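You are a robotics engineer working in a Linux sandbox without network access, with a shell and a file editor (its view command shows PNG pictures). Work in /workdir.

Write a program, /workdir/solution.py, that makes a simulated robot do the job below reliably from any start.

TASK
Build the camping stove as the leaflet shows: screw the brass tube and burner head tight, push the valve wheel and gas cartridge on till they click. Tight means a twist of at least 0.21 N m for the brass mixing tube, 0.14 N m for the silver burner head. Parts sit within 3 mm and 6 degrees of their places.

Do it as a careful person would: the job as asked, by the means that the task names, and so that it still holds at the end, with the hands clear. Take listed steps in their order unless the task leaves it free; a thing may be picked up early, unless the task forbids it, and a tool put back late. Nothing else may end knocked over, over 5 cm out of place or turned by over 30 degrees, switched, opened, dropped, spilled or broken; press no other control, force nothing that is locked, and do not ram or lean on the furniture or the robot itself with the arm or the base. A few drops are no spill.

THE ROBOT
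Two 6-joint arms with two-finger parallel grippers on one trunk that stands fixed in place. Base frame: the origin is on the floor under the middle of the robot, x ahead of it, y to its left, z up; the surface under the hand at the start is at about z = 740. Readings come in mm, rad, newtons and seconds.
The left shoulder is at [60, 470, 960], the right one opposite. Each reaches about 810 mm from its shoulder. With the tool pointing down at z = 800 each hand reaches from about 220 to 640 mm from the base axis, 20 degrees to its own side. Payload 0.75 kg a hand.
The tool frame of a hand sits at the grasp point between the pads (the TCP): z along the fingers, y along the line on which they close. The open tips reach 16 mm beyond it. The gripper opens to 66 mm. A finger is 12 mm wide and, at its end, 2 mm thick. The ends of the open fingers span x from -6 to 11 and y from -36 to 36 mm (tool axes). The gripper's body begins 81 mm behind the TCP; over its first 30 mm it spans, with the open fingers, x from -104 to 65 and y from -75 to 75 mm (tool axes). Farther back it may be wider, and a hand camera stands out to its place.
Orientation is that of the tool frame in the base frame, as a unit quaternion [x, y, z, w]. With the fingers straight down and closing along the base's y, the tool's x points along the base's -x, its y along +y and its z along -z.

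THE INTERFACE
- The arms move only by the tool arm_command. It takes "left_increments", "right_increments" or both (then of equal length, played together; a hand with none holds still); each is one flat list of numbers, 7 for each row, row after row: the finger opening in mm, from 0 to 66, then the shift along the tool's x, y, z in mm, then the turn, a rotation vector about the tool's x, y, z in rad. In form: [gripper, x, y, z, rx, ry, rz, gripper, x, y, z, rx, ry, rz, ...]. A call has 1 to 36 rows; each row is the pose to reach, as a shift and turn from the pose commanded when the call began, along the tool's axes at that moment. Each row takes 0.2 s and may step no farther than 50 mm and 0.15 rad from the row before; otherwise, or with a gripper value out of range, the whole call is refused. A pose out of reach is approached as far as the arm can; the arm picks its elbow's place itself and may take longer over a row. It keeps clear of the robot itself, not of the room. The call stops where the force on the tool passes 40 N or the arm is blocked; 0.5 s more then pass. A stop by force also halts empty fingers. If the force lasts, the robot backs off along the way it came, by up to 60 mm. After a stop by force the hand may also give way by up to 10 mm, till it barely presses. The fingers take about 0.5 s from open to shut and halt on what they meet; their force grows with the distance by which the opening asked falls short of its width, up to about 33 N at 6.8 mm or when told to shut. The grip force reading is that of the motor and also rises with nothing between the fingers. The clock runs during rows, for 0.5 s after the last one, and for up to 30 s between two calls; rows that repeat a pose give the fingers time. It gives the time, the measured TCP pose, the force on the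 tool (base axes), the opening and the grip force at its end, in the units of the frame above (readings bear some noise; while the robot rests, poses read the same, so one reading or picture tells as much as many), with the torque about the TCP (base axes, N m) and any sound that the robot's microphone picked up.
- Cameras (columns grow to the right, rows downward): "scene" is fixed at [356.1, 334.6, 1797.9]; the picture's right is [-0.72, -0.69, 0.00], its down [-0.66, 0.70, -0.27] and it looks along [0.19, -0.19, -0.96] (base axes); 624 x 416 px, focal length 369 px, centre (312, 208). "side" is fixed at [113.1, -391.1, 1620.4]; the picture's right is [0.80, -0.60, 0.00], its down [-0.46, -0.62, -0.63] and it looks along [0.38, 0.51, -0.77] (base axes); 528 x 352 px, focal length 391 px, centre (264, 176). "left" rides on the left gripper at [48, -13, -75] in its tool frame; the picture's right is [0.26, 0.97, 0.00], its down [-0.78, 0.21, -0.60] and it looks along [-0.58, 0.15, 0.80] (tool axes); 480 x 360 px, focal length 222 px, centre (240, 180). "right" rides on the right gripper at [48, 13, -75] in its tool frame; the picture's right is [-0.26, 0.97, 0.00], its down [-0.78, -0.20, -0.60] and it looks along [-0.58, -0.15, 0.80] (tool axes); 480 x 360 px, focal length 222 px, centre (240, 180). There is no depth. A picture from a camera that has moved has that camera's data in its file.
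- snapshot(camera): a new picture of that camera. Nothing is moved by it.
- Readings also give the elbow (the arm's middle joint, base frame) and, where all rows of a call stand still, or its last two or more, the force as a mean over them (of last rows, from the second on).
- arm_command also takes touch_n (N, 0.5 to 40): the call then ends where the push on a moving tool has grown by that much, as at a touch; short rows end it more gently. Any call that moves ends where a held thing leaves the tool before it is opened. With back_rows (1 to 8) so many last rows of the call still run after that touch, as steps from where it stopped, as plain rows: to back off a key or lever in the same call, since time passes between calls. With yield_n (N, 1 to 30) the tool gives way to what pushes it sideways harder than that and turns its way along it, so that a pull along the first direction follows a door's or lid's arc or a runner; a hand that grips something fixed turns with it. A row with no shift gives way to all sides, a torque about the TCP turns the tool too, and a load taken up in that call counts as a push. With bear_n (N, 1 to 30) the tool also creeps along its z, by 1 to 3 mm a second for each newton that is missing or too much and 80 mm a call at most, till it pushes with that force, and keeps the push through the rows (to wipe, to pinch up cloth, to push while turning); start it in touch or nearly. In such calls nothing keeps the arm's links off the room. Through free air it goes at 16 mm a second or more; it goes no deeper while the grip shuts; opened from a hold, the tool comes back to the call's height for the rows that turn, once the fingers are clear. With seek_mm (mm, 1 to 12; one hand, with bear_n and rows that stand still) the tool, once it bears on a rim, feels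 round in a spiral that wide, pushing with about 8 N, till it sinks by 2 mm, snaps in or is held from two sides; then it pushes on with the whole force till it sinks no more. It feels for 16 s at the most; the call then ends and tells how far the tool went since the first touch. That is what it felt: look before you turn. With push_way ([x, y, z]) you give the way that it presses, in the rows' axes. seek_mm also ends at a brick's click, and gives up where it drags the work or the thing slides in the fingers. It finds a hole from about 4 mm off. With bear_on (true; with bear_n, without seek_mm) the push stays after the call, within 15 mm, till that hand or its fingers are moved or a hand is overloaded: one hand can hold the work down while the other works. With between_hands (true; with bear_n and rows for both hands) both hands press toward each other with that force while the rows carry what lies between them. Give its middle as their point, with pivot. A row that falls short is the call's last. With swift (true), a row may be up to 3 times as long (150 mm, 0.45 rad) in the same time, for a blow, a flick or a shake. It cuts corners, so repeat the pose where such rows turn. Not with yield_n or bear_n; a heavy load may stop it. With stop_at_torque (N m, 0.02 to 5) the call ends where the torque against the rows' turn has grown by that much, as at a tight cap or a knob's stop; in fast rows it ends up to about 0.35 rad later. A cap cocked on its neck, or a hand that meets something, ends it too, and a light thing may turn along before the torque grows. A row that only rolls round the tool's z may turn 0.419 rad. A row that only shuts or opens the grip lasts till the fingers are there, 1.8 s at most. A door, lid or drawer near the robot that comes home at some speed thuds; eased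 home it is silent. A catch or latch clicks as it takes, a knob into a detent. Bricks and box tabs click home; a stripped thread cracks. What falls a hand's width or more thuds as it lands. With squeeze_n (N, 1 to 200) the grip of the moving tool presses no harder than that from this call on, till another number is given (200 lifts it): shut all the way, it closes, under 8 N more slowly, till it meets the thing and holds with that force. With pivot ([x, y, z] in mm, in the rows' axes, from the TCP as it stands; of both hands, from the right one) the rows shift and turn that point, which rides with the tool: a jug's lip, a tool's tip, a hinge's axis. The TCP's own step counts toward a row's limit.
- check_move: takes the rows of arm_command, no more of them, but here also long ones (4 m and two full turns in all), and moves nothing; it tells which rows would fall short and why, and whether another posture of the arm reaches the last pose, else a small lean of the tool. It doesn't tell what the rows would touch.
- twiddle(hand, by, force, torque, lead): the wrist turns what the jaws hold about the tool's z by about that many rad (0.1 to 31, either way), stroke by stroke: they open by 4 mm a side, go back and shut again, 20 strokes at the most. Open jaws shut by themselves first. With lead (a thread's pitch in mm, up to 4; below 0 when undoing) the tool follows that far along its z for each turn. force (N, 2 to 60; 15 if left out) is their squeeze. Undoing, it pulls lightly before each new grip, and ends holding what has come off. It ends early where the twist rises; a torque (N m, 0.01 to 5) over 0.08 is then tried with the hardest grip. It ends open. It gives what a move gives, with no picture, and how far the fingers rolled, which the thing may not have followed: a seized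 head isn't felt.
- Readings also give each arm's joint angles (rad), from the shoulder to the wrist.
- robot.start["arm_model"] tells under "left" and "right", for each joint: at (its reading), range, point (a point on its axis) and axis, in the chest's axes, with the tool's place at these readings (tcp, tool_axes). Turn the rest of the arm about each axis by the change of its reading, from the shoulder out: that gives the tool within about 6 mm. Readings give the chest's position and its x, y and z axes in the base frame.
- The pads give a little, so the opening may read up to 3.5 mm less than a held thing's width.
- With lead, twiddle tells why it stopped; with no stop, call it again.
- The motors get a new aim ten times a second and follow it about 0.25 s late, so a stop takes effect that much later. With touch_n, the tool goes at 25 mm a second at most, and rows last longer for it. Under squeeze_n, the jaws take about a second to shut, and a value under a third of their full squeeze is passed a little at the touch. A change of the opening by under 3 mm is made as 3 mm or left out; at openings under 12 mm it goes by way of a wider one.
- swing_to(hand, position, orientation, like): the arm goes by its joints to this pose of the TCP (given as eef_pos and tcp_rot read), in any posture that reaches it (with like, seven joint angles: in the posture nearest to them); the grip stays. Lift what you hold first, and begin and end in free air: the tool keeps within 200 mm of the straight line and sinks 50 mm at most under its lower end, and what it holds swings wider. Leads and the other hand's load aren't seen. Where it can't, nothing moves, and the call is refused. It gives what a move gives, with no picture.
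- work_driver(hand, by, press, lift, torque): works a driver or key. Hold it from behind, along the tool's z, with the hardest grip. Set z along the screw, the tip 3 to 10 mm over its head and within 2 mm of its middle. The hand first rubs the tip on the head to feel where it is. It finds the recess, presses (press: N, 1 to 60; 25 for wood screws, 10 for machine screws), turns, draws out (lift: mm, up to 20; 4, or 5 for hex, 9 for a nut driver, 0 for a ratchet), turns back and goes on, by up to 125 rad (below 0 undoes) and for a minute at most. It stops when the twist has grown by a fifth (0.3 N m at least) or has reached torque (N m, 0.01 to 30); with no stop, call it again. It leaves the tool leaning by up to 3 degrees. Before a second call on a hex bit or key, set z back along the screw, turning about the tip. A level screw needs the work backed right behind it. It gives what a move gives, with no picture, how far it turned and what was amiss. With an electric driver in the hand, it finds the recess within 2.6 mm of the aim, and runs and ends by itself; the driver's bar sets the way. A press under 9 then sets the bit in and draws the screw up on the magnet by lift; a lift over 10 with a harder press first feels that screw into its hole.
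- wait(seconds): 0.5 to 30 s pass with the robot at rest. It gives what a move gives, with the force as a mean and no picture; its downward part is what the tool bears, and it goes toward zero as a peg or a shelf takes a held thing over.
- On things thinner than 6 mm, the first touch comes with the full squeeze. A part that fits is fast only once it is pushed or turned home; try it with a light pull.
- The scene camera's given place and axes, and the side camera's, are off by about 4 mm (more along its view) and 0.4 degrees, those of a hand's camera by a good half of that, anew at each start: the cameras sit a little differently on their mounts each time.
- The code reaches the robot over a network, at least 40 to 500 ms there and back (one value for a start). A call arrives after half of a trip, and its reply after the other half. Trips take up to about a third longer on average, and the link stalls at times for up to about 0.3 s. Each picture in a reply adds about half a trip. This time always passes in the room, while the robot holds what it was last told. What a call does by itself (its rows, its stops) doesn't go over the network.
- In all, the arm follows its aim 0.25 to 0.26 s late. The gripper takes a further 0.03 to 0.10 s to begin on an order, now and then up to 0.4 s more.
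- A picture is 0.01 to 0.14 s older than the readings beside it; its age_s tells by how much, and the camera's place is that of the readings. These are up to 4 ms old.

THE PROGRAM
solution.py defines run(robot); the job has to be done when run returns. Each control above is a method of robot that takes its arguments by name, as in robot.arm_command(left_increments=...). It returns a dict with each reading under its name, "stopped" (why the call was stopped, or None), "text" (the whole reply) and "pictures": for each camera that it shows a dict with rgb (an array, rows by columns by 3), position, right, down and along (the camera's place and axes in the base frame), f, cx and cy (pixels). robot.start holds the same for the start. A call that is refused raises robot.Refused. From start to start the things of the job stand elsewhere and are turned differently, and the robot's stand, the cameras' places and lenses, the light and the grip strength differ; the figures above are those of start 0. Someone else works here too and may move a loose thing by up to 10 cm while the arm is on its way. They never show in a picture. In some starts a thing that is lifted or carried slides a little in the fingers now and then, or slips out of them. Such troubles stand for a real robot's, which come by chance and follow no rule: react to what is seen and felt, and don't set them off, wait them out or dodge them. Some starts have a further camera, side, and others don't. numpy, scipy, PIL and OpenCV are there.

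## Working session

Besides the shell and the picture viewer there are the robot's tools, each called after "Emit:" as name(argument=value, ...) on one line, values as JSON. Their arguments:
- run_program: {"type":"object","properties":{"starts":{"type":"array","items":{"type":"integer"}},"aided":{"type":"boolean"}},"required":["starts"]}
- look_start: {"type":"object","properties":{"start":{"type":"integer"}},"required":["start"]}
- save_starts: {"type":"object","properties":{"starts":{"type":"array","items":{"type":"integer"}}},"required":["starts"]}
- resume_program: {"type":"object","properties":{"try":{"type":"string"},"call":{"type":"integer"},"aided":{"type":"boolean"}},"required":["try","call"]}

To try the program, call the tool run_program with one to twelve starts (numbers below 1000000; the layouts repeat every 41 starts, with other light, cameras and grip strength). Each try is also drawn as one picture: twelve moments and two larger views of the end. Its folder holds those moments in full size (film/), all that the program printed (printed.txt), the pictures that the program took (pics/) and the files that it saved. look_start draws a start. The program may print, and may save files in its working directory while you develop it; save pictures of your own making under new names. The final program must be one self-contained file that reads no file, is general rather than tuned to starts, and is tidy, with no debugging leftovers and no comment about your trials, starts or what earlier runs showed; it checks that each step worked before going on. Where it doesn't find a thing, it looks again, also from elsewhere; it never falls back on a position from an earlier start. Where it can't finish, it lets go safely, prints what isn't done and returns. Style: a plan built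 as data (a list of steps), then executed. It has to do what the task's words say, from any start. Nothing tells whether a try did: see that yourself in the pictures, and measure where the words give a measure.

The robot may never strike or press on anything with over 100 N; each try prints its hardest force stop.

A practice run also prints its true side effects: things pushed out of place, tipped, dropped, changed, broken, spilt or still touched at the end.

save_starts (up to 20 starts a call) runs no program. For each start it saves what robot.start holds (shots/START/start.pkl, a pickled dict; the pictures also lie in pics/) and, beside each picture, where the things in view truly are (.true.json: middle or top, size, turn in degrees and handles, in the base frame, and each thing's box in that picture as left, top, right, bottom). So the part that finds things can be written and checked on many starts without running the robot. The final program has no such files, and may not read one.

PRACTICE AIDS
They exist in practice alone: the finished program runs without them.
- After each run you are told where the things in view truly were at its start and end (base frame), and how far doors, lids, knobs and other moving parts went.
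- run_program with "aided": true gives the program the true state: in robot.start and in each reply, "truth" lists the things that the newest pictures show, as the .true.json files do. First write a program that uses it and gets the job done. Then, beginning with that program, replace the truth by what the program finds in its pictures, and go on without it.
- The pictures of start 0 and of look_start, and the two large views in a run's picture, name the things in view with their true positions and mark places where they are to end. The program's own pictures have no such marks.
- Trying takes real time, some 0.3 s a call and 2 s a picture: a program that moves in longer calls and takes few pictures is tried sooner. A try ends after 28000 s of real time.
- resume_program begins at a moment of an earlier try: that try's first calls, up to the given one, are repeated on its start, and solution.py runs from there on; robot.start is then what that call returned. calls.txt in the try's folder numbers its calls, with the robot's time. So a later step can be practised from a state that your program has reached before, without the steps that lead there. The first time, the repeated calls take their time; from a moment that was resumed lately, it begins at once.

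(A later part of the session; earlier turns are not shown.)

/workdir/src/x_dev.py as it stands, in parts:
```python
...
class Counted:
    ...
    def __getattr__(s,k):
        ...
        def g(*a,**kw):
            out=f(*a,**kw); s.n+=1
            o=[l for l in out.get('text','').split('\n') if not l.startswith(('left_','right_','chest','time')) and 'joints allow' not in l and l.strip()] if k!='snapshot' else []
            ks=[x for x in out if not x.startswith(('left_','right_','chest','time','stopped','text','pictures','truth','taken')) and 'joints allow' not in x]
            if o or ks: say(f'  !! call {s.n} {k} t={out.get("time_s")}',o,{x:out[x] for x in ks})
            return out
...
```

```bash
cd /workdir; for s in 37 18 22 20 17 34; do echo == $s; grep -E "TROUBLE|!!|most|snapped|relay" runs/029_start$s/notes.txt | cut -c1-230; done; head -c 600 runs/029_start37/calls.txt
```

```text
== 37
[100] relay 0.39 direct 6.09
[577] most 0.27
[845] most 0.39
  !! call 433 arm_command t=922.2 ['heard: snap'] {'heard': 'snap'}
[932] snapped True
  !! call 799 arm_command t=1593.2 ['heard: snap'] {'heard': 'snap'}
== 18
[463] most 0.27
[773] most 0.47
  !! call 379 arm_command t=831.1 ['heard: snap'] {'heard': 'snap'}
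[840] snapped True
[1101] relay 2.64 direct inf
[1166] TROUBLE petal 3 the fingers shut to 5 mm on the petal 3
  !! call 554 arm_command t=1168.5 ['stops so far: 1, the hardest at 40 N', 'stopped in row 8 (left hand): the force on the tool passed its limit at 40 N (the readings are from after the stop) (hand on the other arm); the commande
== 22
[174] TROUBLE tube the fingers shut to 30 mm on the tube
  !! call 117 arm_command t=258.9 ["left hand out of reach, approached as far as the arm can: row 15 (row 15: the arm can't take that pose from this posture; short by 18.0 mm and 0.035 rad)"] {'left hand out of reach, approached a
  !! call 138 arm_command t=304.5 ['stops so far: 1, the hardest at 47 N', 'stopped in row 1 (left hand): the force on the tool passed its limit at 47 N (the readings are from after the stop); the commanded pose is now the measure
  !! call 139 arm_command t=309.2 ['stops so far: 1, the hardest at 47 N'] {'stops so far': '1, the hardest at 47 N'}
  !! call 140 arm_command t=312.3 ['stops so far: 1, the hardest at 47 N'] {'stops so far': '1, the hardest at 47 N'}
  !! call 142 arm_command t=316.2 ['stops so far: 1, the hardest at 47 N'] {'stops so far': '1, the hardest at 47 N'}
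  !! call 143 arm_command t=317.5 ['stops so far: 1, the hardest at 47 N'] {'stops so far': '1, the hardest at 47 N'}
  !! call 144 arm_command t=318.8 ['stops so far: 1, the hardest at 47 N'] {'stops so far': '1, the hardest at 47 N'}
  !! call 145 arm_command t=319.9 ['stops so far: 1, the hardest at 47 N'] {'stops so far': '1, the hardest at 47 N'}
  !! call 146 arm_command t=321.6 ['stops so far: 1, the hardest at 47 N'] {'stops so far': '1, the hardest at 47 N'}
  !! call 147 arm_command t=326.1 ['stops so far: 1, the hardest at 47 N'] {'stops so far': '1, the hardest at 47 N'}
  !! call 148 arm_command t=330.6 ['stops so far: 1, the hardest at 47 N'] {'stops so far': '1, the hardest at 47 N'}
  !! call 149 arm_command t=334.7 ['stops so far: 1, the hardest at 47 N'] {'stops so far': '1, the hardest at 47 N'}
  !! call 150 arm_command t=335.6 ['stops so far: 1, the hardest at 47 N'] {'stops so far': '1, the hardest at 47 N'}
  !! call 151 arm_command t=338.1 ['stops so far: 1, the hardest at 47 N'] {'stops so far': '1, the hardest at 47 N'}
  !! call 152 arm_command t=342.9 ['stops so far: 1, the hardest at 47 N'] {'stops so far': '1, the hardest at 47 N'}
  !! call 153 arm_command t=345.6 ['stops so far: 1, the hardest at 47 N'] {'stops so far': '1, the hardest at 47 N'}
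  !! call 155 arm_command t=347.6 ['stops so far: 1, the hardest at 47 N'] {'stops so far': '1, the hardest at 47 N'}
  !! call 156 arm_command t=348.7 ['stops so far: 1, the hardest at 47 N'] {'stops so far': '1, the hardest at 47 N'}
  !! call 157 arm_command t=349.8 ['stops so far: 1, the hardest at 47 N'] {'stops so far': '1, the hardest at 47 N'}
  !! call 158 arm_command t=351.1 ['stops so far: 1, the hardest at 47 N'] {'stops so far': '1, the hardest at 47 N'}
  !! call 159 arm_command t=352.8 ['stops so far: 1, the hardest at 47 N'] {'stops so far': '1, the hardest at 47 N'}
  !! call 160 arm_command t=357.3 ['stops so far: 1, the hardest at 47 N'] {'stops so far': '1, the hardest at 47 N'}
  !! call 161 arm_command t=361.8 ['stops so far: 1, the hardest at 47 N'] {'stops so far': '1, the hardest at 47 N'}
  !! call 162 arm_command t=365.9 ['stops so far: 1, the hardest at 47 N'] {'stops so far': '1, the hardest at 47 N'}
  !! call 163 arm_command t=366.8 ['stops so far: 1, the hardest at 47 N'] {'stops so far': '1, the hardest at 47 N'}
  !! call 164 arm_command t=368.9 ['stops so far: 1, the hardest at 47 N'] {'stops so far': '1, the hardest at 47 N'}
  !! call 165 arm_command t=373.6 ['stops so far: 1, the hardest at 47 N'] {'stops so far': '1, the hardest at 47 N'}
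  !! call 166 arm_command t=376.3 ['stops so far: 1, the hardest at 47 N'] {'stops so far': '1, the hardest at 47 N'}
  !! call 168 arm_command t=378.3 ['stops so far: 1, the hardest at 47 N'] {'stops so far': '1, the hardest at 47 N'}
  !! call 169 arm_command t=379.4 ['stops so far: 1, the hardest at 47 N'] {'stops so far': '1, the hardest at 47 N'}
  !! call 170 arm_command t=380.5 ['stops so far: 1, the hardest at 47 N'] {'stops so far': '1, the hardest at 47 N'}
  !! call 171 arm_command t=382.2 ['stops so far: 1, the hardest at 47 N'] {'stops so far': '1, the hardest at 47 N'}
  !! call 172 arm_command t=386.8 ['stops so far: 1, the hardest at 47 N'] {'stops so far': '1, the hardest at 47 N'}
  !! call 173 arm_command t=391.3 ['stops so far: 1, the hardest at 47 N'] {'stops so far': '1, the hardest at 47 N'}
  !! call 174 arm_command t=395.4 ['stops so far: 1, the hardest at 47 N'] {'stops so far': '1, the hardest at 47 N'}
  !! call 175 arm_command t=396.3 ['stops so far: 1, the hardest at 47 N'] {'stops so far': '1, the hardest at 47 N'}
  !! call 176 arm_command t=398.4 ['stops so far: 1, the hardest at 47 N'] {'stops so far': '1, the hardest at 47 N'}
  !! call 177 arm_command t=403.1 ['stops so far: 1, the hardest at 47 N'] {'stops so far': '1, the hardest at 47 N'}
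  !! call 178 arm_command t=405.8 ['stops so far: 1, the hardest at 47 N'] {'stops so far': '1, the hardest at 47 N'}
  !! call 180 arm_command t=407.9 ['stops so far: 1, the hardest at 47 N'] {'stops so far': '1, the hardest at 47 N'}
  !! call 181 arm_command t=409.0 ['stops so far: 1, the hardest at 47 N'] {'stops so far': '1, the hardest at 47 N'}
  !! call 182 arm_command t=410.6 ['stops so far: 1, the hardest at 47 N'] {'stops so far': '1, the hardest at 47 N'}
  !! call 183 arm_command t=413.1 ['stops so far: 1, the hardest at 47 N'] {'stops so far': '1, the hardest at 47 N'}
  !! call 184 arm_command t=415.6 ['stops so far: 1, the hardest at 47 N'] {'stops so far': '1, the hardest at 47 N'}
  !! call 185 arm_command t=418.1 ['stops so far: 1, the hardest at 47 N'] {'stops so far': '1, the hardest at 47 N'}
  !! call 186 arm_command t=420.6 ['stops so far: 1, the hardest at 47 N'] {'stops so far': '1, the hardest at 47 N'}
  !! call 187 arm_command t=423.1 ['stops so far: 1, the hardest at 47 N'] {'stops so far': '1, the hardest at 47 N'}
  !! call 188 arm_command t=425.6 ['stops so far: 1, the hardest at 47 N'] {'stops so far': '1, the hardest at 47 N'}
  !! call 189 arm_command t=428.1 ['stops so far: 1, the hardest at 47 N'] {'stops so far': '1, the hardest at 47 N'}
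  !! call 190 arm_command t=430.7 ['stops so far: 1, the hardest at 47 N'] {'stops so far': '1, the hardest at 47 N'}
  !! call 191 arm_command t=432.4 ['stops so far: 1, the hardest at 47 N'] {'stops so far': '1, the hardest at 47 N'}
  !! call 192 arm_command t=433.3 ['stops so far: 1, the hardest at 47 N'] {'stops so far': '1, the hardest at 47 N'}
  !! call 193 arm_command t=435.4 ['stops so far: 1, the hardest at 47 N'] {'stops so far': '1, the hardest at 47 N'}
  !! call 194 arm_command t=440.1 ['stops so far: 1, the hardest at 47 N'] {'stops so far': '1, the hardest at 47 N'}
  !! call 195 arm_command t=442.8 ['stops so far: 1, the hardest at 47 N'] {'stops so far': '1, the hardest at 47 N'}
  !! call 197 arm_command t=444.7 ['stops so far: 1, the hardest at 47 N'] {'stops so far': '1, the hardest at 47 N'}
  !! call 198 arm_command t=445.9 ['stops so far: 1, the hardest at 47 N'] {'stops so far': '1, the hardest at 47 N'}
  !! call 199 arm_command t=446.9 ['stops so far: 1, the hardest at 47 N'] {'stops so far': '1, the hardest at 47 N'}
  !! call 200 arm_command t=448.1 ['stops so far: 1, the hardest at 47 N'] {'stops so far': '1, the hardest at 47 N'}
  !! call 201 arm_command t=449.8 ['stops so far: 1, the hardest at 47 N'] {'stops so far': '1, the hardest at 47 N'}
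  !! call 202 arm_command t=452.3 ['stops so far: 1, the hardest at 47 N'] {'stops so far': '1, the hardest at 47 N'}
  !! call 203 arm_command t=454.8 ['stops so far: 1, the hardest at 47 N'] {'stops so far': '1, the hardest at 47 N'}
  !! call 204 arm_command t=457.3 ['stops so far: 1, the hardest at 47 N'] {'stops so far': '1, the hardest at 47 N'}
  !! call 205 arm_command t=459.8 ['stops so far: 1, the hardest at 47 N'] {'stops so far': '1, the hardest at 47 N'}
  !! call 206 arm_command t=462.3 ['stops so far: 1, the hardest at 47 N'] {'stops so far': '1, the hardest at 47 N'}
  !! call 207 arm_command t=464.8 ['stops so far: 1, the hardest at 47 N'] {'stops so far': '1, the hardest at 47 N'}
  !! call 208 arm_command t=467.3 ['stops so far: 1, the hardest at 47 N'] {'stops so far': '1, the hardest at 47 N'}
  !! call 209 arm_command t=469.8 ['stops so far: 1, the hardest at 47 N'] {'stops so far': '1, the hardest at 47 N'}
  !! call 210 arm_command t=471.5 ['stops so far: 1, the hardest at 47 N'] {'stops so far': '1, the hardest at 47 N'}
  !! call 211 arm_command t=472.4 ['stops so far: 1, the hardest at 47 N'] {'stops so far': '1, the hardest at 47 N'}
  !! call 212 arm_command t=474.5 ['stops so far: 1, the hardest at 47 N'] {'stops so far': '1, the hardest at 47 N'}
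  !! call 213 arm_command t=479.2 ['stops so far: 1, the hardest at 47 N'] {'stops so far': '1, the hardest at 47 N'}
  !! call 214 arm_command t=482.0 ['stops so far: 1, the hardest at 47 N'] {'stops so far': '1, the hardest at 47 N'}
  !! call 216 arm_command t=483.8 ['stops so far: 1, the hardest at 47 N'] {'stops so far': '1, the hardest at 47 N'}
  !! call 217 arm_command t=484.9 ['stops so far: 1, the hardest at 47 N'] {'stops so far': '1, the hardest at 47 N'}
  !! call 218 arm_command t=486.0 ['stops so far: 1, the hardest at 47 N'] {'stops so far': '1, the hardest at 47 N'}
  !! call 219 arm_command t=487.1 ['stops so far: 1, the hardest at 47 N'] {'stops so far': '1, the hardest at 47 N'}
  !! call 220 arm_command t=488.8 ['stops so far: 1, the hardest at 47 N'] {'stops so far': '1, the hardest at 47 N'}
  !! call 221 arm_command t=491.3 ['stops so far: 1, the hardest at 47 N'] {'stops so far': '1, the hardest at 47 N'}
  !! call 222 arm_command t=493.8 ['stops so far: 1, the hardest at 47 N'] {'stops so far': '1, the hardest at 47 N'}
  !! call 223 arm_command t=496.3 ['stops so far: 1, the hardest at 47 N'] {'stops so far': '1, the hardest at 47 N'}
  !! call 224 arm_command t=498.8 ['stops so far: 1, the hardest at 47 N'] {'stops so far': '1, the hardest at 47 N'}
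  !! call 225 arm_command t=501.3 ['stops so far: 1, the hardest at 47 N'] {'stops so far': '1, the hardest at 47 N'}
  !! call 226 arm_command t=503.8 ['stops so far: 1, the hardest at 47 N'] {'stops so far': '1, the hardest at 47 N'}
  !! call 227 arm_command t=506.3 ['stops so far: 1, the hardest at 47 N'] {'stops so far': '1, the hardest at 47 N'}
  !! call 228 arm_command t=508.8 ['stops so far: 1, the hardest at 47 N'] {'stops so far': '1, the hardest at 47 N'}
  !! call 229 arm_command t=510.6 ['stops so far: 1, the hardest at 47 N'] {'stops so far': '1, the hardest at 47 N'}
  !! call 230 arm_command t=511.5 ['stops so far: 1, the hardest at 47 N'] {'stops so far': '1, the hardest at 47 N'}
  !! call 231 arm_command t=513.1 ['stops so far: 1, the hardest at 47 N'] {'stops so far': '1, the hardest at 47 N'}
  !! call 232 arm_command t=517.9 ['stops so far: 1, the hardest at 47 N'] {'stops so far': '1, the hardest at 47 N'}
  !! call 233 arm_command t=520.6 ['stops so far: 1, the hardest at 47 N'] {'stops so far': '1, the hardest at 47 N'}
  !! call 235 arm_command t=522.6 ['stops so far: 1, the hardest at 47 N'] {'stops so far': '1, the hardest at 47 N'}
  !! call 236 arm_command t=523.7 ['stops so far: 1, the hardest at 47 N'] {'stops so far': '1, the hardest at 47 N'}
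  !! call 237 arm_command t=524.8 ['stops so far: 1, the hardest at 47 N'] {'stops so far': '1, the hardest at 47 N'}
  !! call 238 arm_command t=525.9 ['stops so far: 1, the hardest at 47 N'] {'stops so far': '1, the hardest at 47 N'}
  !! call 239 arm_command t=527.6 ['stops so far: 1, the hardest at 47 N'] {'stops so far': '1, the hardest at 47 N'}
  !! call 240 arm_command t=530.1 ['stops so far: 1, the hardest at 47 N'] {'stops so far': '1, the hardest at 47 N'}
  !! call 241 arm_command t=532.6 ['stops so far: 1, the hardest at 47 N'] {'stops so far': '1, the hardest at 47 N'}
  !! call 242 arm_command t=535.1 ['stops so far: 1, the hardest at 47 N'] {'stops so far': '1, the hardest at 47 N'}
  !! call 243 arm_command t=537.6 ['stops so far: 1, the hardest at 47 N'] {'stops so far': '1, the hardest at 47 N'}
  !! call 244 arm_command t=540.1 ['stops so far: 1, the hardest at 47 N'] {'stops so far': '1, the hardest at 47 N'}
  !! call 245 wait t=541.3 ['stops so far: 1, the hardest at 47 N'] {'stops so far': '1, the hardest at 47 N'}
  !! call 246 wait t=542.5 ['stops so far: 1, the hardest at 47 N'] {'stops so far': '1, the hardest at 47 N'}
  !! call 247 wait t=543.7 ['stops so far: 1, the hardest at 47 N'] {'stops so far': '1, the hardest at 47 N'}
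  !! call 248 arm_command t=545.6 ['stops so far: 1, the hardest at 47 N'] {'stops so far': '1, the hardest at 47 N'}
  !! call 249 arm_command t=548.1 ['stops so far: 1, the hardest at 47 N'] {'stops so far': '1, the hardest at 47 N'}
  !! call 250 wait t=549.2 ['stops so far: 1, the hardest at 47 N'] {'stops so far': '1, the hardest at 47 N'}
  !! call 251 wait t=550.4 ['stops so far: 1, the hardest at 47 N'] {'stops so far': '1, the hardest at 47 N'}
  !! call 252 wait t=551.6 ['stops so far: 1, the hardest at 47 N'] {'stops so far': '1, the hardest at 47 N'}
  !! call 253 arm_command t=553.5 ['stops so far: 1, the hardest at 47 N'] {'stops so far': '1, the hardest at 47 N'}
  !! call 254 wait t=554.7 ['stops so far: 1, the hardest at 47 N'] {'stops so far': '1, the hardest at 47 N'}
  !! call 255 wait t=555.9 ['stops so far: 1, the hardest at 47 N'] {'stops so far': '1, the hardest at 47 N'}
  !! call 256 wait t=557.1 ['stops so far: 1, the hardest at 47 N'] {'stops so far': '1, the hardest at 47 N'}
  !! call 257 arm_command t=559.0 ['stops so far: 1, the hardest at 47 N'] {'stops so far': '1, the hardest at 47 N'}
  !! call 258 wait t=560.1 ['stops so far: 1, the hardest at 47 N'] {'stops so far': '1, the hardest at 47 N'}
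  !! call 259 wait t=561.3 ['stops so far: 1, the hardest at 47 N'] {'stops so far': '1, the hardest at 47 N'}
  !! call 260 wait t=562.5 ['stops so far: 1, the hardest at 47 N'] {'stops so far': '1, the hardest at 47 N'}
  !! call 261 arm_command t=564.4 ['stops so far: 1, the hardest at 47 N'] {'stops so far': '1, the hardest at 47 N'}
  !! call 262 wait t=565.6 ['stops so far: 1, the hardest at 47 N'] {'stops so far': '1, the hardest at 47 N'}
  !! call 263 wait t=566.8 ['stops so far: 1, the hardest at 47 N'] {'stops so far': '1, the hardest at 47 N'}
< truncated lines 139-380 >
...dest at 47 N'] {'stops so far': '1, the hardest at 47 N'}
  !! call 543 arm_command t=1123.7 ['stops so far: 1, the hardest at 47 N'] {'stops so far': '1, the hardest at 47 N'}
  !! call 544 arm_command t=1124.8 ['stops so far: 1, the hardest at 47 N'] {'stops so far': '1, the hardest at 47 N'}
  !! call 545 arm_command t=1125.9 ['stops so far: 1, the hardest at 47 N'] {'stops so far': '1, the hardest at 47 N'}
  !! call 546 arm_command t=1127.5 ['stops so far: 1, the hardest at 47 N'] {'stops so far': '1, the hardest at 47 N'}
  !! call 547 arm_command t=1129.5 ['stops so far: 1, the hardest at 47 N'] {'stops so far': '1, the hardest at 47 N'}
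  !! call 548 arm_command t=1132.6 ['stops so far: 1, the hardest at 47 N'] {'stops so far': '1, the hardest at 47 N'}
  !! call 550 arm_command t=1135.5 ['stops so far: 1, the hardest at 47 N'] {'stops so far': '1, the hardest at 47 N'}
  !! call 551 arm_command t=1137.0 ['stops so far: 1, the hardest at 47 N'] {'stops so far': '1, the hardest at 47 N'}
  !! call 553 arm_command t=1139.3 ['stops so far: 1, the hardest at 47 N'] {'stops so far': '1, the hardest at 47 N'}
  !! call 554 arm_command t=1140.4 ['stops so far: 1, the hardest at 47 N'] {'stops so far': '1, the hardest at 47 N'}
  !! call 555 arm_command t=1141.5 ['stops so far: 1, the hardest at 47 N'] {'stops so far': '1, the hardest at 47 N'}
  !! call 556 arm_command t=1143.4 ['stops so far: 1, the hardest at 47 N'] {'stops so far': '1, the hardest at 47 N'}
  !! call 557 arm_command t=1144.9 ['stops so far: 1, the hardest at 47 N'] {'stops so far': '1, the hardest at 47 N'}
  !! call 558 arm_command t=1146.6 ['stops so far: 1, the hardest at 47 N'] {'stops so far': '1, the hardest at 47 N'}
  !! call 559 arm_command t=1147.7 ['stops so far: 1, the hardest at 47 N'] {'stops so far': '1, the hardest at 47 N'}
  !! call 560 arm_command t=1149.8 ['stops so far: 1, the hardest at 47 N'] {'stops so far': '1, the hardest at 47 N'}
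  !! call 561 arm_command t=1152.1 ['stops so far: 1, the hardest at 47 N'] {'stops so far': '1, the hardest at 47 N'}
  !! call 563 arm_command t=1159.6 ['stops so far: 1, the hardest at 47 N'] {'stops so far': '1, the hardest at 47 N'}
  !! call 564 arm_command t=1161.1 ['stops so far: 1, the hardest at 47 N'] {'stops so far': '1, the hardest at 47 N'}
  !! call 566 arm_command t=1163.9 ['stops so far: 1, the hardest at 47 N'] {'stops so far': '1, the hardest at 47 N'}
  !! call 568 arm_command t=1165.9 ['stops so far: 1, the hardest at 47 N'] {'stops so far': '1, the hardest at 47 N'}
  !! call 570 arm_command t=1167.8 ['stops so far: 1, the hardest at 47 N'] {'stops so far': '1, the hardest at 47 N'}
  !! call 571 arm_command t=1169.4 ['stops so far: 1, the hardest at 47 N'] {'stops so far': '1, the hardest at 47 N'}
  !! call 572 arm_command t=1171.3 ['stops so far: 1, the hardest at 47 N'] {'stops so far': '1, the hardest at 47 N'}
  !! call 573 arm_command t=1176.6 ['stops so far: 1, the hardest at 47 N'] {'stops so far': '1, the hardest at 47 N'}
  !! call 574 arm_command t=1181.3 ['stops so far: 1, the hardest at 47 N'] {'stops so far': '1, the hardest at 47 N'}
  !! call 575 arm_command t=1182.2 ['stops so far: 1, the hardest at 47 N'] {'stops so far': '1, the hardest at 47 N'}
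  !! call 577 arm_command t=1184.8 ['stops so far: 1, the hardest at 47 N'] {'stops so far': '1, the hardest at 47 N'}
  !! call 578 arm_command t=1186.3 ['stops so far: 1, the hardest at 47 N'] {'stops so far': '1, the hardest at 47 N'}
  !! call 580 arm_command t=1188.4 ['stops so far: 1, the hardest at 47 N'] {'stops so far': '1, the hardest at 47 N'}
  !! call 581 arm_command t=1189.5 ['stops so far: 1, the hardest at 47 N'] {'stops so far': '1, the hardest at 47 N'}
  !! call 582 arm_command t=1190.6 ['stops so far: 1, the hardest at 47 N'] {'stops so far': '1, the hardest at 47 N'}
  !! call 583 arm_command t=1192.5 ['stops so far: 1, the hardest at 47 N'] {'stops so far': '1, the hardest at 47 N'}
  !! call 584 arm_command t=1194.2 ['stops so far: 1, the hardest at 47 N'] {'stops so far': '1, the hardest at 47 N'}
  !! call 585 arm_command t=1195.9 ['stops so far: 1, the hardest at 47 N'] {'stops so far': '1, the hardest at 47 N'}
  !! call 586 arm_command t=1196.8 ['stops so far: 1, the hardest at 47 N'] {'stops so far': '1, the hardest at 47 N'}
  !! call 587 arm_command t=1198.9 ['stops so far: 1, the hardest at 47 N'] {'stops so far': '1, the hardest at 47 N'}
  !! call 588 arm_command t=1201.2 ['stops so far: 1, the hardest at 47 N'] {'stops so far': '1, the hardest at 47 N'}
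[1201] relay 2.65 direct inf
  !! call 590 arm_command t=1211.6 ['stops so far: 1, the hardest at 47 N'] {'stops so far': '1, the hardest at 47 N'}
  !! call 591 arm_command t=1216.3 ['stops so far: 1, the hardest at 47 N'] {'stops so far': '1, the hardest at 47 N'}
  !! call 593 arm_command t=1219.6 ['stops so far: 1, the hardest at 47 N'] {'stops so far': '1, the hardest at 47 N'}
  !! call 595 arm_command t=1221.8 ['stops so far: 1, the hardest at 47 N'] {'stops so far': '1, the hardest at 47 N'}
  !! call 597 arm_command t=1223.8 ['stops so far: 1, the hardest at 47 N'] {'stops so far': '1, the hardest at 47 N'}
  !! call 598 arm_command t=1224.9 ['stops so far: 1, the hardest at 47 N'] {'stops so far': '1, the hardest at 47 N'}
  !! call 599 arm_command t=1226.2 ['stops so far: 1, the hardest at 47 N'] {'stops so far': '1, the hardest at 47 N'}
  !! call 600 arm_command t=1227.5 ['stops so far: 1, the hardest at 47 N'] {'stops so far': '1, the hardest at 47 N'}
  !! call 601 arm_command t=1229.2 ['stops so far: 1, the hardest at 47 N'] {'stops so far': '1, the hardest at 47 N'}
  !! call 602 arm_command t=1232.1 ['stops so far: 1, the hardest at 47 N'] {'stops so far': '1, the hardest at 47 N'}
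  !! call 603 arm_command t=1237.1 ['stops so far: 1, the hardest at 47 N'] {'stops so far': '1, the hardest at 47 N'}
  !! call 604 arm_command t=1241.8 ['stops so far: 1, the hardest at 47 N'] {'stops so far': '1, the hardest at 47 N'}
  !! call 605 arm_command t=1245.3 ['stops so far: 1, the hardest at 47 N'] {'stops so far': '1, the hardest at 47 N'}
  !! call 607 arm_command t=1251.0 ['stops so far: 1, the hardest at 47 N'] {'stops so far': '1, the hardest at 47 N'}
  !! call 608 arm_command t=1253.3 ['stops so far: 1, the hardest at 47 N'] {'stops so far': '1, the hardest at 47 N'}
  !! call 610 arm_command t=1255.6 ['stops so far: 1, the hardest at 47 N'] {'stops so far': '1, the hardest at 47 N'}
  !! call 612 arm_command t=1257.5 ['stops so far: 1, the hardest at 47 N'] {'stops so far': '1, the hardest at 47 N'}
  !! call 614 arm_command t=1259.1 ['stops so far: 1, the hardest at 47 N'] {'stops so far': '1, the hardest at 47 N'}
  !! call 615 arm_command t=1260.2 ['stops so far: 1, the hardest at 47 N'] {'stops so far': '1, the hardest at 47 N'}
  !! call 616 arm_command t=1261.3 ['stops so far: 1, the hardest at 47 N'] {'stops so far': '1, the hardest at 47 N'}
  !! call 617 arm_command t=1267.6 ['stops so far: 1, the hardest at 47 N'] {'stops so far': '1, the hardest at 47 N'}
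[1268] TROUBLE petal 3 the fingers shut to 4 mm on the petal 3
  !! call 619 arm_command t=1270.1 ['stops so far: 2, the hardest at 47 N', 'stopped in row 7 (left hand): the force on the tool passed its limit at 40 N (the readings are from after the stop) (hand on the other arm); the commande
== 20
[420] most 0.28
  !! call 220 arm_command t=449.0 ['stopped in row 5 (right hand): the held thing left the tool; the commanded pose is now the measured one'] {}
[491] TROUBLE head the head isn't on its thread
[770] most 0.36
  !! call 417 arm_command t=836.1 ['heard: snap'] {'heard': 'snap'}
[845] snapped True
[860] TROUBLE pot arm 1 the pot arm 1 isn't where it was
[1061] relay 2.5 direct inf
[1120] TROUBLE petal 3 the fingers shut to 5 mm on the petal 3
  !! call 572 arm_command t=1122.5 ['stops so far: 1, the hardest at 40 N', 'stopped in row 7 (left hand): the force on the tool passed its limit at 40 N (the readings are from after the stop) (hand on the other arm); the commande
== 17
[101] relay 1.72 direct inf
[113] TROUBLE dish the dish isn't where it was
[123] relay 1.73 direct inf
[215] relay 0.79 direct 4.38
[552] most 0.26
[822] most 0.32
  !! call 396 arm_command t=882.5 ['heard: snap'] {'heard': 'snap'}
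[892] snapped True
[904] TROUBLE pot arm 1 the pot arm 1 isn't where it was
[1040] relay 2.95 direct 4.98
  !! call 500 arm_command t=1089.2 ['right hand out of reach, approached as far as the arm can: row 4 (row 4: the arm would meet the other arm; short by 4.0 mm and 0.0 rad)'] {'right hand out of reach, approached as far as the arm
  !! call 502 arm_command t=1090.9 ['right hand out of reach, approached as far as the arm can: row 2 (row 2: the arm would meet the other arm; short by 6.0 mm and 0.0 rad)'] {'right hand out of reach, approached as far as the arm
  !! call 503 arm_command t=1091.9 ['right hand out of reach, approached as far as the arm can: row 1 (row 1: the arm would meet the other arm; short by 4.0 mm and 0.017 rad)'] {'right hand out of reach, approached as far as the a
  !! call 504 arm_command t=1093.0 ['right hand out of reach, approached as far as the arm can: row 2 (row 2: the arm would meet the other arm; short by 4.0 mm and 0.0 rad)'] {'right hand out of reach, approached as far as the arm
  !! call 505 arm_command t=1094.2 ['right hand out of reach, approached as far as the arm can: row 2 (row 2: the arm would meet the other arm; short by 4.0 mm and 0.0 rad)'] {'right hand out of reach, approached as far as the arm
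  !! call 509 arm_command t=1099.8 ['left hand out of reach, approached as far as the arm can: row 1 (row 1: the arm would meet the other arm; short by 12.0 mm and 0.017 rad)'] {'left hand out of reach, approached as far as the ar
  !! call 510 arm_command t=1101.4 ['left hand out of reach, approached as far as the arm can: row 1 (row 1: the arm would meet the other arm; short by 45.0 mm and 0.105 rad)'] {'left hand out of reach, approached as far as the ar
  !! call 531 arm_command t=1153.9 ["left hand out of reach, approached as far as the arm can: row 1 (row 1: the arm would meet the robot's body; short by 7.0 mm and 0.0 rad)"] {'left hand out of reach, approached as far as the ar
[1154] TROUBLE petal 2 the petal 2 isn't where it was
  !! call 537 arm_command t=1164.8 ['left hand out of reach, approached as far as the arm can: row 12 (row 12: joint 5 at its end (1 is at the shoulder); short by 25.0 mm and 0.052 rad)'] {'left hand out of reach, approached as fa
  !! call 538 arm_command t=1169.6 ["left hand out of reach, approached as far as the arm can: row 9 (row 9: the arm would meet the robot's body; short by 9.0 mm and 0.035 rad)"] {'left hand out of reach, approached as far as the 
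  !! call 539 arm_command t=1170.6 ["left hand out of reach, approached as far as the arm can: row 1 (row 1: the arm would meet the robot's body; short by 9.0 mm and 0.035 rad)"] {'left hand out of reach, approached as far as the 
[1171] TROUBLE petal 3 the petal 3 isn't where it was
  !! call 544 arm_command t=1185.5 ["left hand out of reach, approached as far as the arm can: row 18 (row 18: the arm would meet the robot's body; short by 22.0 mm and 0.035 rad)"] {'left hand out of reach, approached as far as t
  !! call 545 arm_command t=1186.5 ["left hand out of reach, approached as far as the arm can: row 1 (row 1: the arm would meet the robot's body; short by 30.0 mm and 0.052 rad)"] {'left hand out of reach, approached as far as the
[1186] TROUBLE petal 4 the petal 4 isn't where it was
  !! call 551 arm_command t=1198.3 ['left hand out of reach, approached as far as the arm can: row 11 (row 11: the arm is stretched; short by 27.0 mm and 0.07 rad)'] {'left hand out of reach, approached as far as the arm can': 'ro
  !! call 552 arm_command t=1199.3 ['left hand out of reach, approached as far as the arm can: row 1 (row 1: the arm is stretched; short by 19.0 mm and 0.052 rad)'] {'left hand out of reach, approached as far as the arm can': 'row
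  !! call 553 arm_command t=1202.4 ['left hand out of reach, approached as far as the arm can: row 1 (row 1: the arm is stretched; short by 16.0 mm and 0.105 rad)'] {'left hand out of reach, approached as far as the arm can': 'row
[1209] TROUBLE petal 5 the petal 5 isn't where it was
  !! call 558 arm_command t=1212.5 ['left hand out of reach, approached as far as the arm can: row 10 (row 10: joint 5 at its end (1 is at the shoulder); short by 9.0 mm and 0.017 rad)'] {'left hand out of reach, approached as far
  !! call 559 arm_command t=1213.5 ['left hand out of reach, approached as far as the arm can: row 1 (row 1: joint 5 at its end (1 is at the shoulder); short by 25.0 mm and 0.052 rad)'] {'left hand out of reach, approached as far 
  !! call 560 arm_command t=1216.7 ['left hand out of reach, approached as far as the arm can: row 8 (row 8: joint 5 at its end (1 is at the shoulder); short by 23.0 mm and 0.052 rad)'] {'left hand out of reach, approached as far 
  !! call 561 arm_command t=1217.7 ['left hand out of reach, approached as far as the arm can: row 1 (row 1: joint 5 at its end (1 is at the shoulder); short by 21.0 mm and 0.052 rad)'] {'left hand out of reach, approached as far 
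  !! call 562 arm_command t=1218.7 ['left hand out of reach, approached as far as the arm can: row 1 (row 1: joint 5 at its end (1 is at the shoulder); short by 14.0 mm and 0.035 rad)'] {'left hand out of reach, approached as far 
[1219] TROUBLE petal 6 the petal 6 isn't where it was
  !! call 565 arm_command t=1224.2 ['left hand out of reach, approached as far as the arm can: row 18 (row 18: joint 5 at its end (1 is at the shoulder); short by 9.0 mm and 0.035 rad)', 'stops so far: 1, the hardest at 40 N', 'st
== 34
[100] relay 0.73 direct inf
[205] relay 0.41 direct 6.89
[631] most 0.31
[636] TROUBLE head the head isn't where it was
[927] most 0.36
  !! call 439 arm_command t=999.4 ['heard: snap'] {'heard': 'snap'}
[1010] snapped True
[1172] relay 3.61 direct 5.17
[1242] TROUBLE petal 1 the fingers shut to 5 mm on the petal 1
  !! call 549 arm_command t=1245.2 ['stops so far: 1, the hardest at 40 N', 'stopped in row 7 (left hand): the force on the tool passed its limit at 40 N (the readings are from after the stop) (hand on the other arm); the commande
1 4.1 s arm_command
2 7.7 s arm_command
3 8.0 s snapshot
4 13.9 s arm_command
5 15.1 s arm_command
6 15.3 s snapshot
7 20.8 s arm_command
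8 25.2 s arm_command
9 25.5 s snapshot
10 30.8 s arm_command
11 32.0 s arm_command
12 32.2 s snapshot
13 36.5 s arm_command
14 36.8 s snapshot
15 41.8 s arm_command
16 44.2 s arm_command
17 44.7 s snapshot
18 47.6 s arm_command
19 47.8 s snapshot
20 52.9 s arm_command
21 57.7 s arm_command
22 58.6 s arm_command
23 62.0 s arm_command
24 62.3 s snapshot
25 66.7 s arm_command
26 66.9 s snapshot
27 72.3 s arm_command
28 73.7 s arm_command
29 73.9 s snapshot
30 7
```

View /workdir/runs/029_start37/film.png

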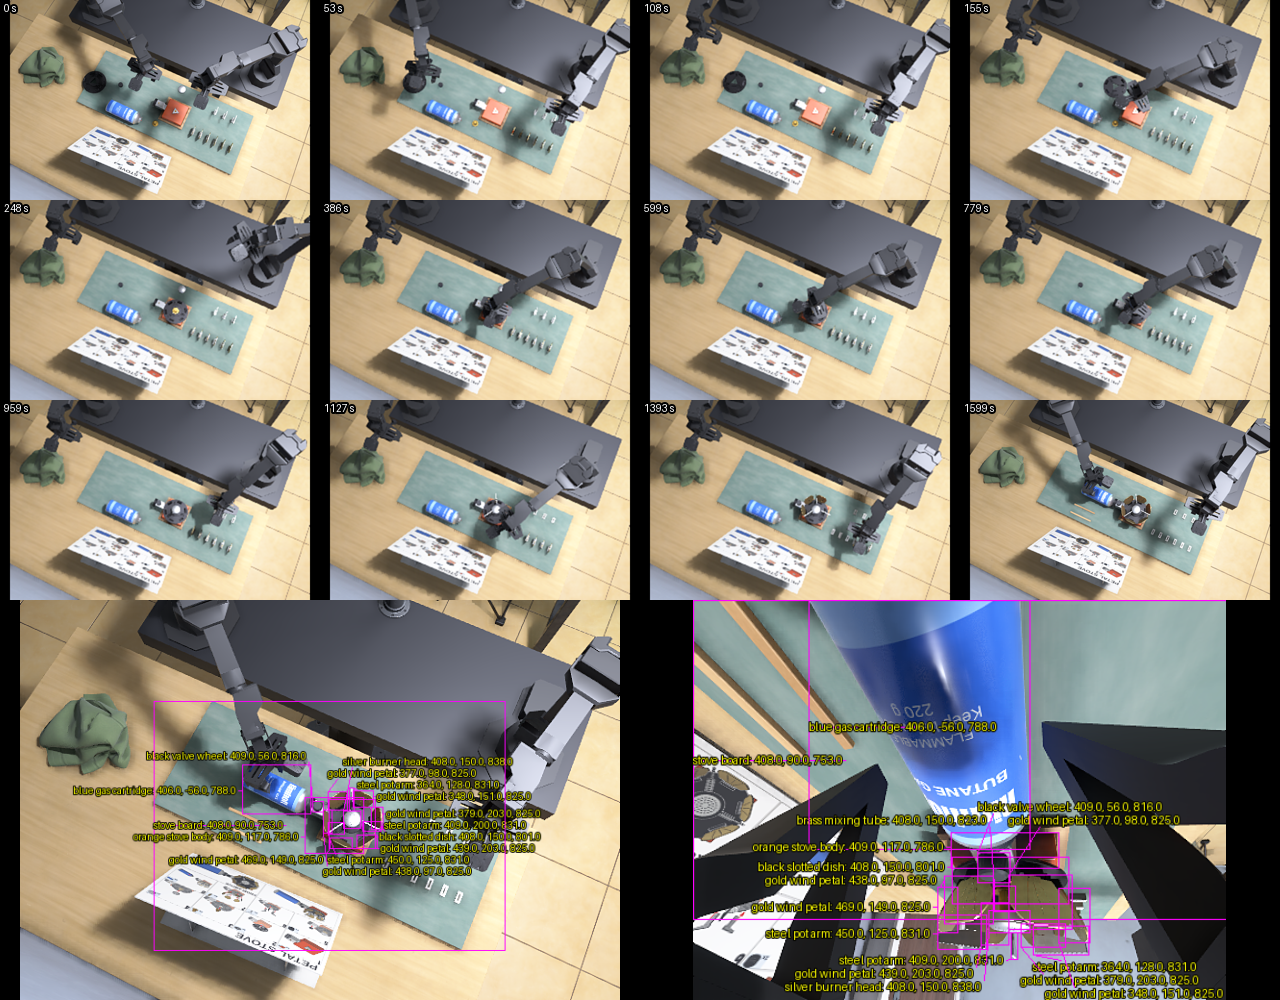

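```bash
cd /workdir; sed -i "s/'joints allow' not in l and l.strip()/'joints allow' not in l and 'stops so far' not in l and l.strip()/; s/            if o or ks: say(.*/            if o: say(f'  !! call {s.n} {k} t={out.get(\"time_s\")}',o)/" src/x_dev.py
g(){ grep -v "stops so far: ., the hardest at .. N'\] {" runs/029_start$1/notes.txt | grep -B$3 -A$4 -m1 "$2" | cut -c1-170; echo; }; g 17 "TROUBLE dish" 3 2; g 34 "TROUBLE head" 4 2; g 20 "held thing left" 9 3; g 20 "TROUBLE head" 0 2; g 22 "TROUBLE tube" 12 16; g 20 "TROUBLE pot" 3 0;  g 17 "TROUBLE pot" 3 0; g 18 "TROUBLE petal" 16 0
```

```text
[101] relay 1.72 direct inf
  r look n53 sup0.88 z1.6 [ 0.36 -0.8   0.22  0.12  0.09 -0.02]
  r dish n897 sup0.11 z3.5 [-10.49  -3.01  -0.1   -0.06  -0.03   1.66]
[113] TROUBLE dish the dish isn't where it was
   truth dish [ -67. -406.    8.] yaw -40.0 tilt 0 [ 0. 16.]
[123] STEP dish

[631] STEP head
[631] direct 0.04 stretch 513.26 tilt 0.0
  l look n183 sup0.76 z2.2 [ 0.53 -0.39  0.41  0.14  0.1  -0.01]
  l head n122 sup0.12 z3.9 [-11.93   3.36  -0.05  -0.01  -0.     0.  ]
[636] TROUBLE head the head isn't where it was
   truth head [-121.   13.    7.] yaw 65.0 tilt 0 [ 0. 13.]
[649] STEP head

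[420] STEP head
[420] direct 1.08 stretch 560.75 tilt 20.0
  r look n282 sup0.80 z2.2 [ 1.22 -1.89  0.26 -0.02  0.28  0.06]
  r head n143 sup0.62 z1.0 [ 0.07  0.01 -0.3   0.06  0.13  0.  ]
  r look n230 sup0.79 z1.5 [ 0.17 -0.06 -0.01 -0.09  0.05 -0.06]
  r head n142 sup0.63 z0.5 [-0.33  0.33 -0.04 -0.03  0.01 -0.  ]
  r look n183 sup0.76 z1.2 [ 0.26 -0.03 -0.14 -0.04  0.03 -0.03]
  r head n142 sup0.66 z0.5 [-0.27  0.01  0.06 -0.14  0.04  0.  ]
[447] pick right head gap 40.3 off [-0.15 -0.96  0.03 -0.15 -0.57 -0.49]
  !! call 220 arm_command t=449.0 ['stopped in row 5 (right hand): the held thing left the tool; the commanded pose is now the measured one'] {}
  r look n199 sup0.70 z1.8 [ 0.5  -0.39  0.24  0.05  0.06  0.07]
  r body n794 sup0.65 z1.6 [-0.03  0.32  0.52 -0.04  0.08 -0.32]
  r tight n99 sup0.26 z0.6 [ 0.31 -0.04 -0.02 -0.03 -0.01  0.  ]

[491] TROUBLE head the head isn't on its thread
   truth head [ -69. -253.    7.] yaw -4.0 tilt 0 [ 0. 13.]
[505] STEP head

  r dish n1015 sup0.64 z0.2 [ 0.    0.01  0.    0.02 -0.03 -0.01]
[150] seated [ 0.    0.01  0.    0.02 -0.03 -0.01]
CHECKPOINT dish call 68
[150] STEP tube
[150] direct 2.39 stretch 565.98 tilt 30.0
  r look n44 sup0.87 z1.2 [ 1.07  0.01 -0.07 -0.06  0.07  0.12]
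  r tube n184 sup0.48 z0.7 [ 0.28  0.92 -0.18 -0.04  0.12  0.  ]
  r look n42 sup0.87 z0.2 [-0.05 -0.02 -0.   -0.   -0.02  0.  ]
  r tube n184 sup0.55 z1.1 [ 0.41 -0.26 -0.29  0.16  0.15 -0.  ]
  r look n42 sup0.87 z0.6 [ 0.08 -0.17  0.11 -0.04 -0.01  0.01]
  r tube n183 sup0.58 z0.7 [-0.29 -0.11  0.04  0.1   0.21 -0.  ]
[174] pick right tube gap 29.7 off [-0.62 -0.52  1.88  0.02 -0.21  0.17]
[174] TROUBLE tube the fingers shut to 30 mm on the tube
   truth tube [ -95. -287.   18.] yaw 101.0 tilt 1 [ 0. 35.]
[186] STEP tube
[186] direct 2.39 stretch 565.99 tilt 30.0
  r look n44 sup0.86 z0.8 [ 0.26  0.04  0.07 -0.04  0.05  0.04]
  r tube n196 sup0.62 z0.8 [-1.47  0.88 -0.07 -0.11 -0.08  0.  ]
  r look n42 sup0.87 z0.7 [-0.1   0.06 -0.08  0.03 -0.03 -0.01]
  r tube n218 sup0.56 z1.2 [ 0.37  0.08  0.37  0.   -0.03  0.  ]
  r look n43 sup0.87 z0.4 [-0.03  0.03 -0.04 -0.01 -0.02 -0.  ]
  r tube n216 sup0.54 z1.3 [ 0.99 -0.52 -0.08  0.11  0.19 -0.  ]
[205] pick right tube gap 18.5 off [-0.39 -0.7   0.77  0.43  0.15  0.04]
  r look n161 sup0.73 z0.9 [-0.02  0.12 -0.01 -0.08  0.01 -0.08]
  r body n701 sup0.65 z1.3 [ 0.36  0.41  0.29  0.13 -0.03  0.05]
  r tight n152 sup0.63 z1.0 [-0.03  0.12 -0.26  0.15  0.39 -0.01]
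  r tube n152 sup0.64 z0.9 [-0.08  0.14 -0.39  0.27  1.04 -0.01]
[217]   toward [0. 0.] 20.3 -> [-0.99  0.68 14.31 -0.06  0.74  0.18] [10.3 17.1 -0.9]
[219]   toward [0. 0.] 16.3 -> [-1.71  0.61 10.91  0.01  0.62  0.01] [10.8 15.4 -4.7]

[845] direct 0.19 stretch 528.25 tilt 0.0
  l look n354 sup0.73 z1.7 [ 0.4  -0.68  0.2   0.16  0.05  0.19]
  l pot arm 1 n105 sup0.36 z2.1 [-0.1   0.51 -0.01  8.13 -0.11 -0.09]
[860] TROUBLE pot arm 1 the pot arm 1 isn't where it was

[892] direct 0.08 stretch 522.48 tilt 10.0
  l look n372 sup0.70 z1.8 [-0.06 -0.33 -0.32  0.12 -0.1   0.07]
  l pot arm 1 n121 sup0.33 z2.0 [-0.08  0.44 -0.01  7.84 -0.07 -0.31]
[904] TROUBLE pot arm 1 the pot arm 1 isn't where it was

[1101] STEP petal 3
[1101] relay 2.64 direct inf
  l look n458 sup0.73 z1.5 [-0.45  0.35  0.27  0.14  0.02 -0.07]
  l petal 3 n99 sup0.84 z1.5 [-0.   -0.48  0.   -5.88  0.17 -0.01]
  l look n359 sup0.76 z1.7 [-0.41  0.34  0.08  0.07 -0.03 -0.03]
  l look n267 sup0.79 z0.8 [-0.12  0.1   0.05  0.07  0.   -0.01]
[1129] pick left petal 3 gap 0.8 off [ 0.85 -0.37 -0.47  0.01  0.11  0.  ]
  l look n40 sup0.88 z0.3 [ 0.04 -0.   -0.11  0.02  0.01  0.01]
  l tight n62 sup0.84 z1.7 [-0.04 -0.31 -0.41  0.03 -0.03  0.19]
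  l petal 3 n62 sup0.84 z1.3 [-0.32 -0.33 -0.73 -0.01  0.15  0.17]
[1145] direct 0.6 stretch 525.92 tilt 30.0
  r look n338 sup0.78 z1.2 [ 0.18  0.09 -0.02  0.01  0.12 -0.01]
  r petal 3 n121 sup0.69 z1.1 [-0.55 -1.03 -0.13 -0.   -0.49 -0.24]
  r look n325 sup0.80 z0.6 [ 0.12 -0.03 -0.06  0.02  0.   -0.04]
  r look n332 sup0.81 z0.6 [ 0.18 -0.02 -0.01 -0.01  0.   -0.  ]
[1166] pick right petal 3 gap 4.9 off [-0.67 -1.01  0.83  0.19 -0.1   0.19]
[1166] TROUBLE petal 3 the fingers shut to 5 mm on the petal 3
```

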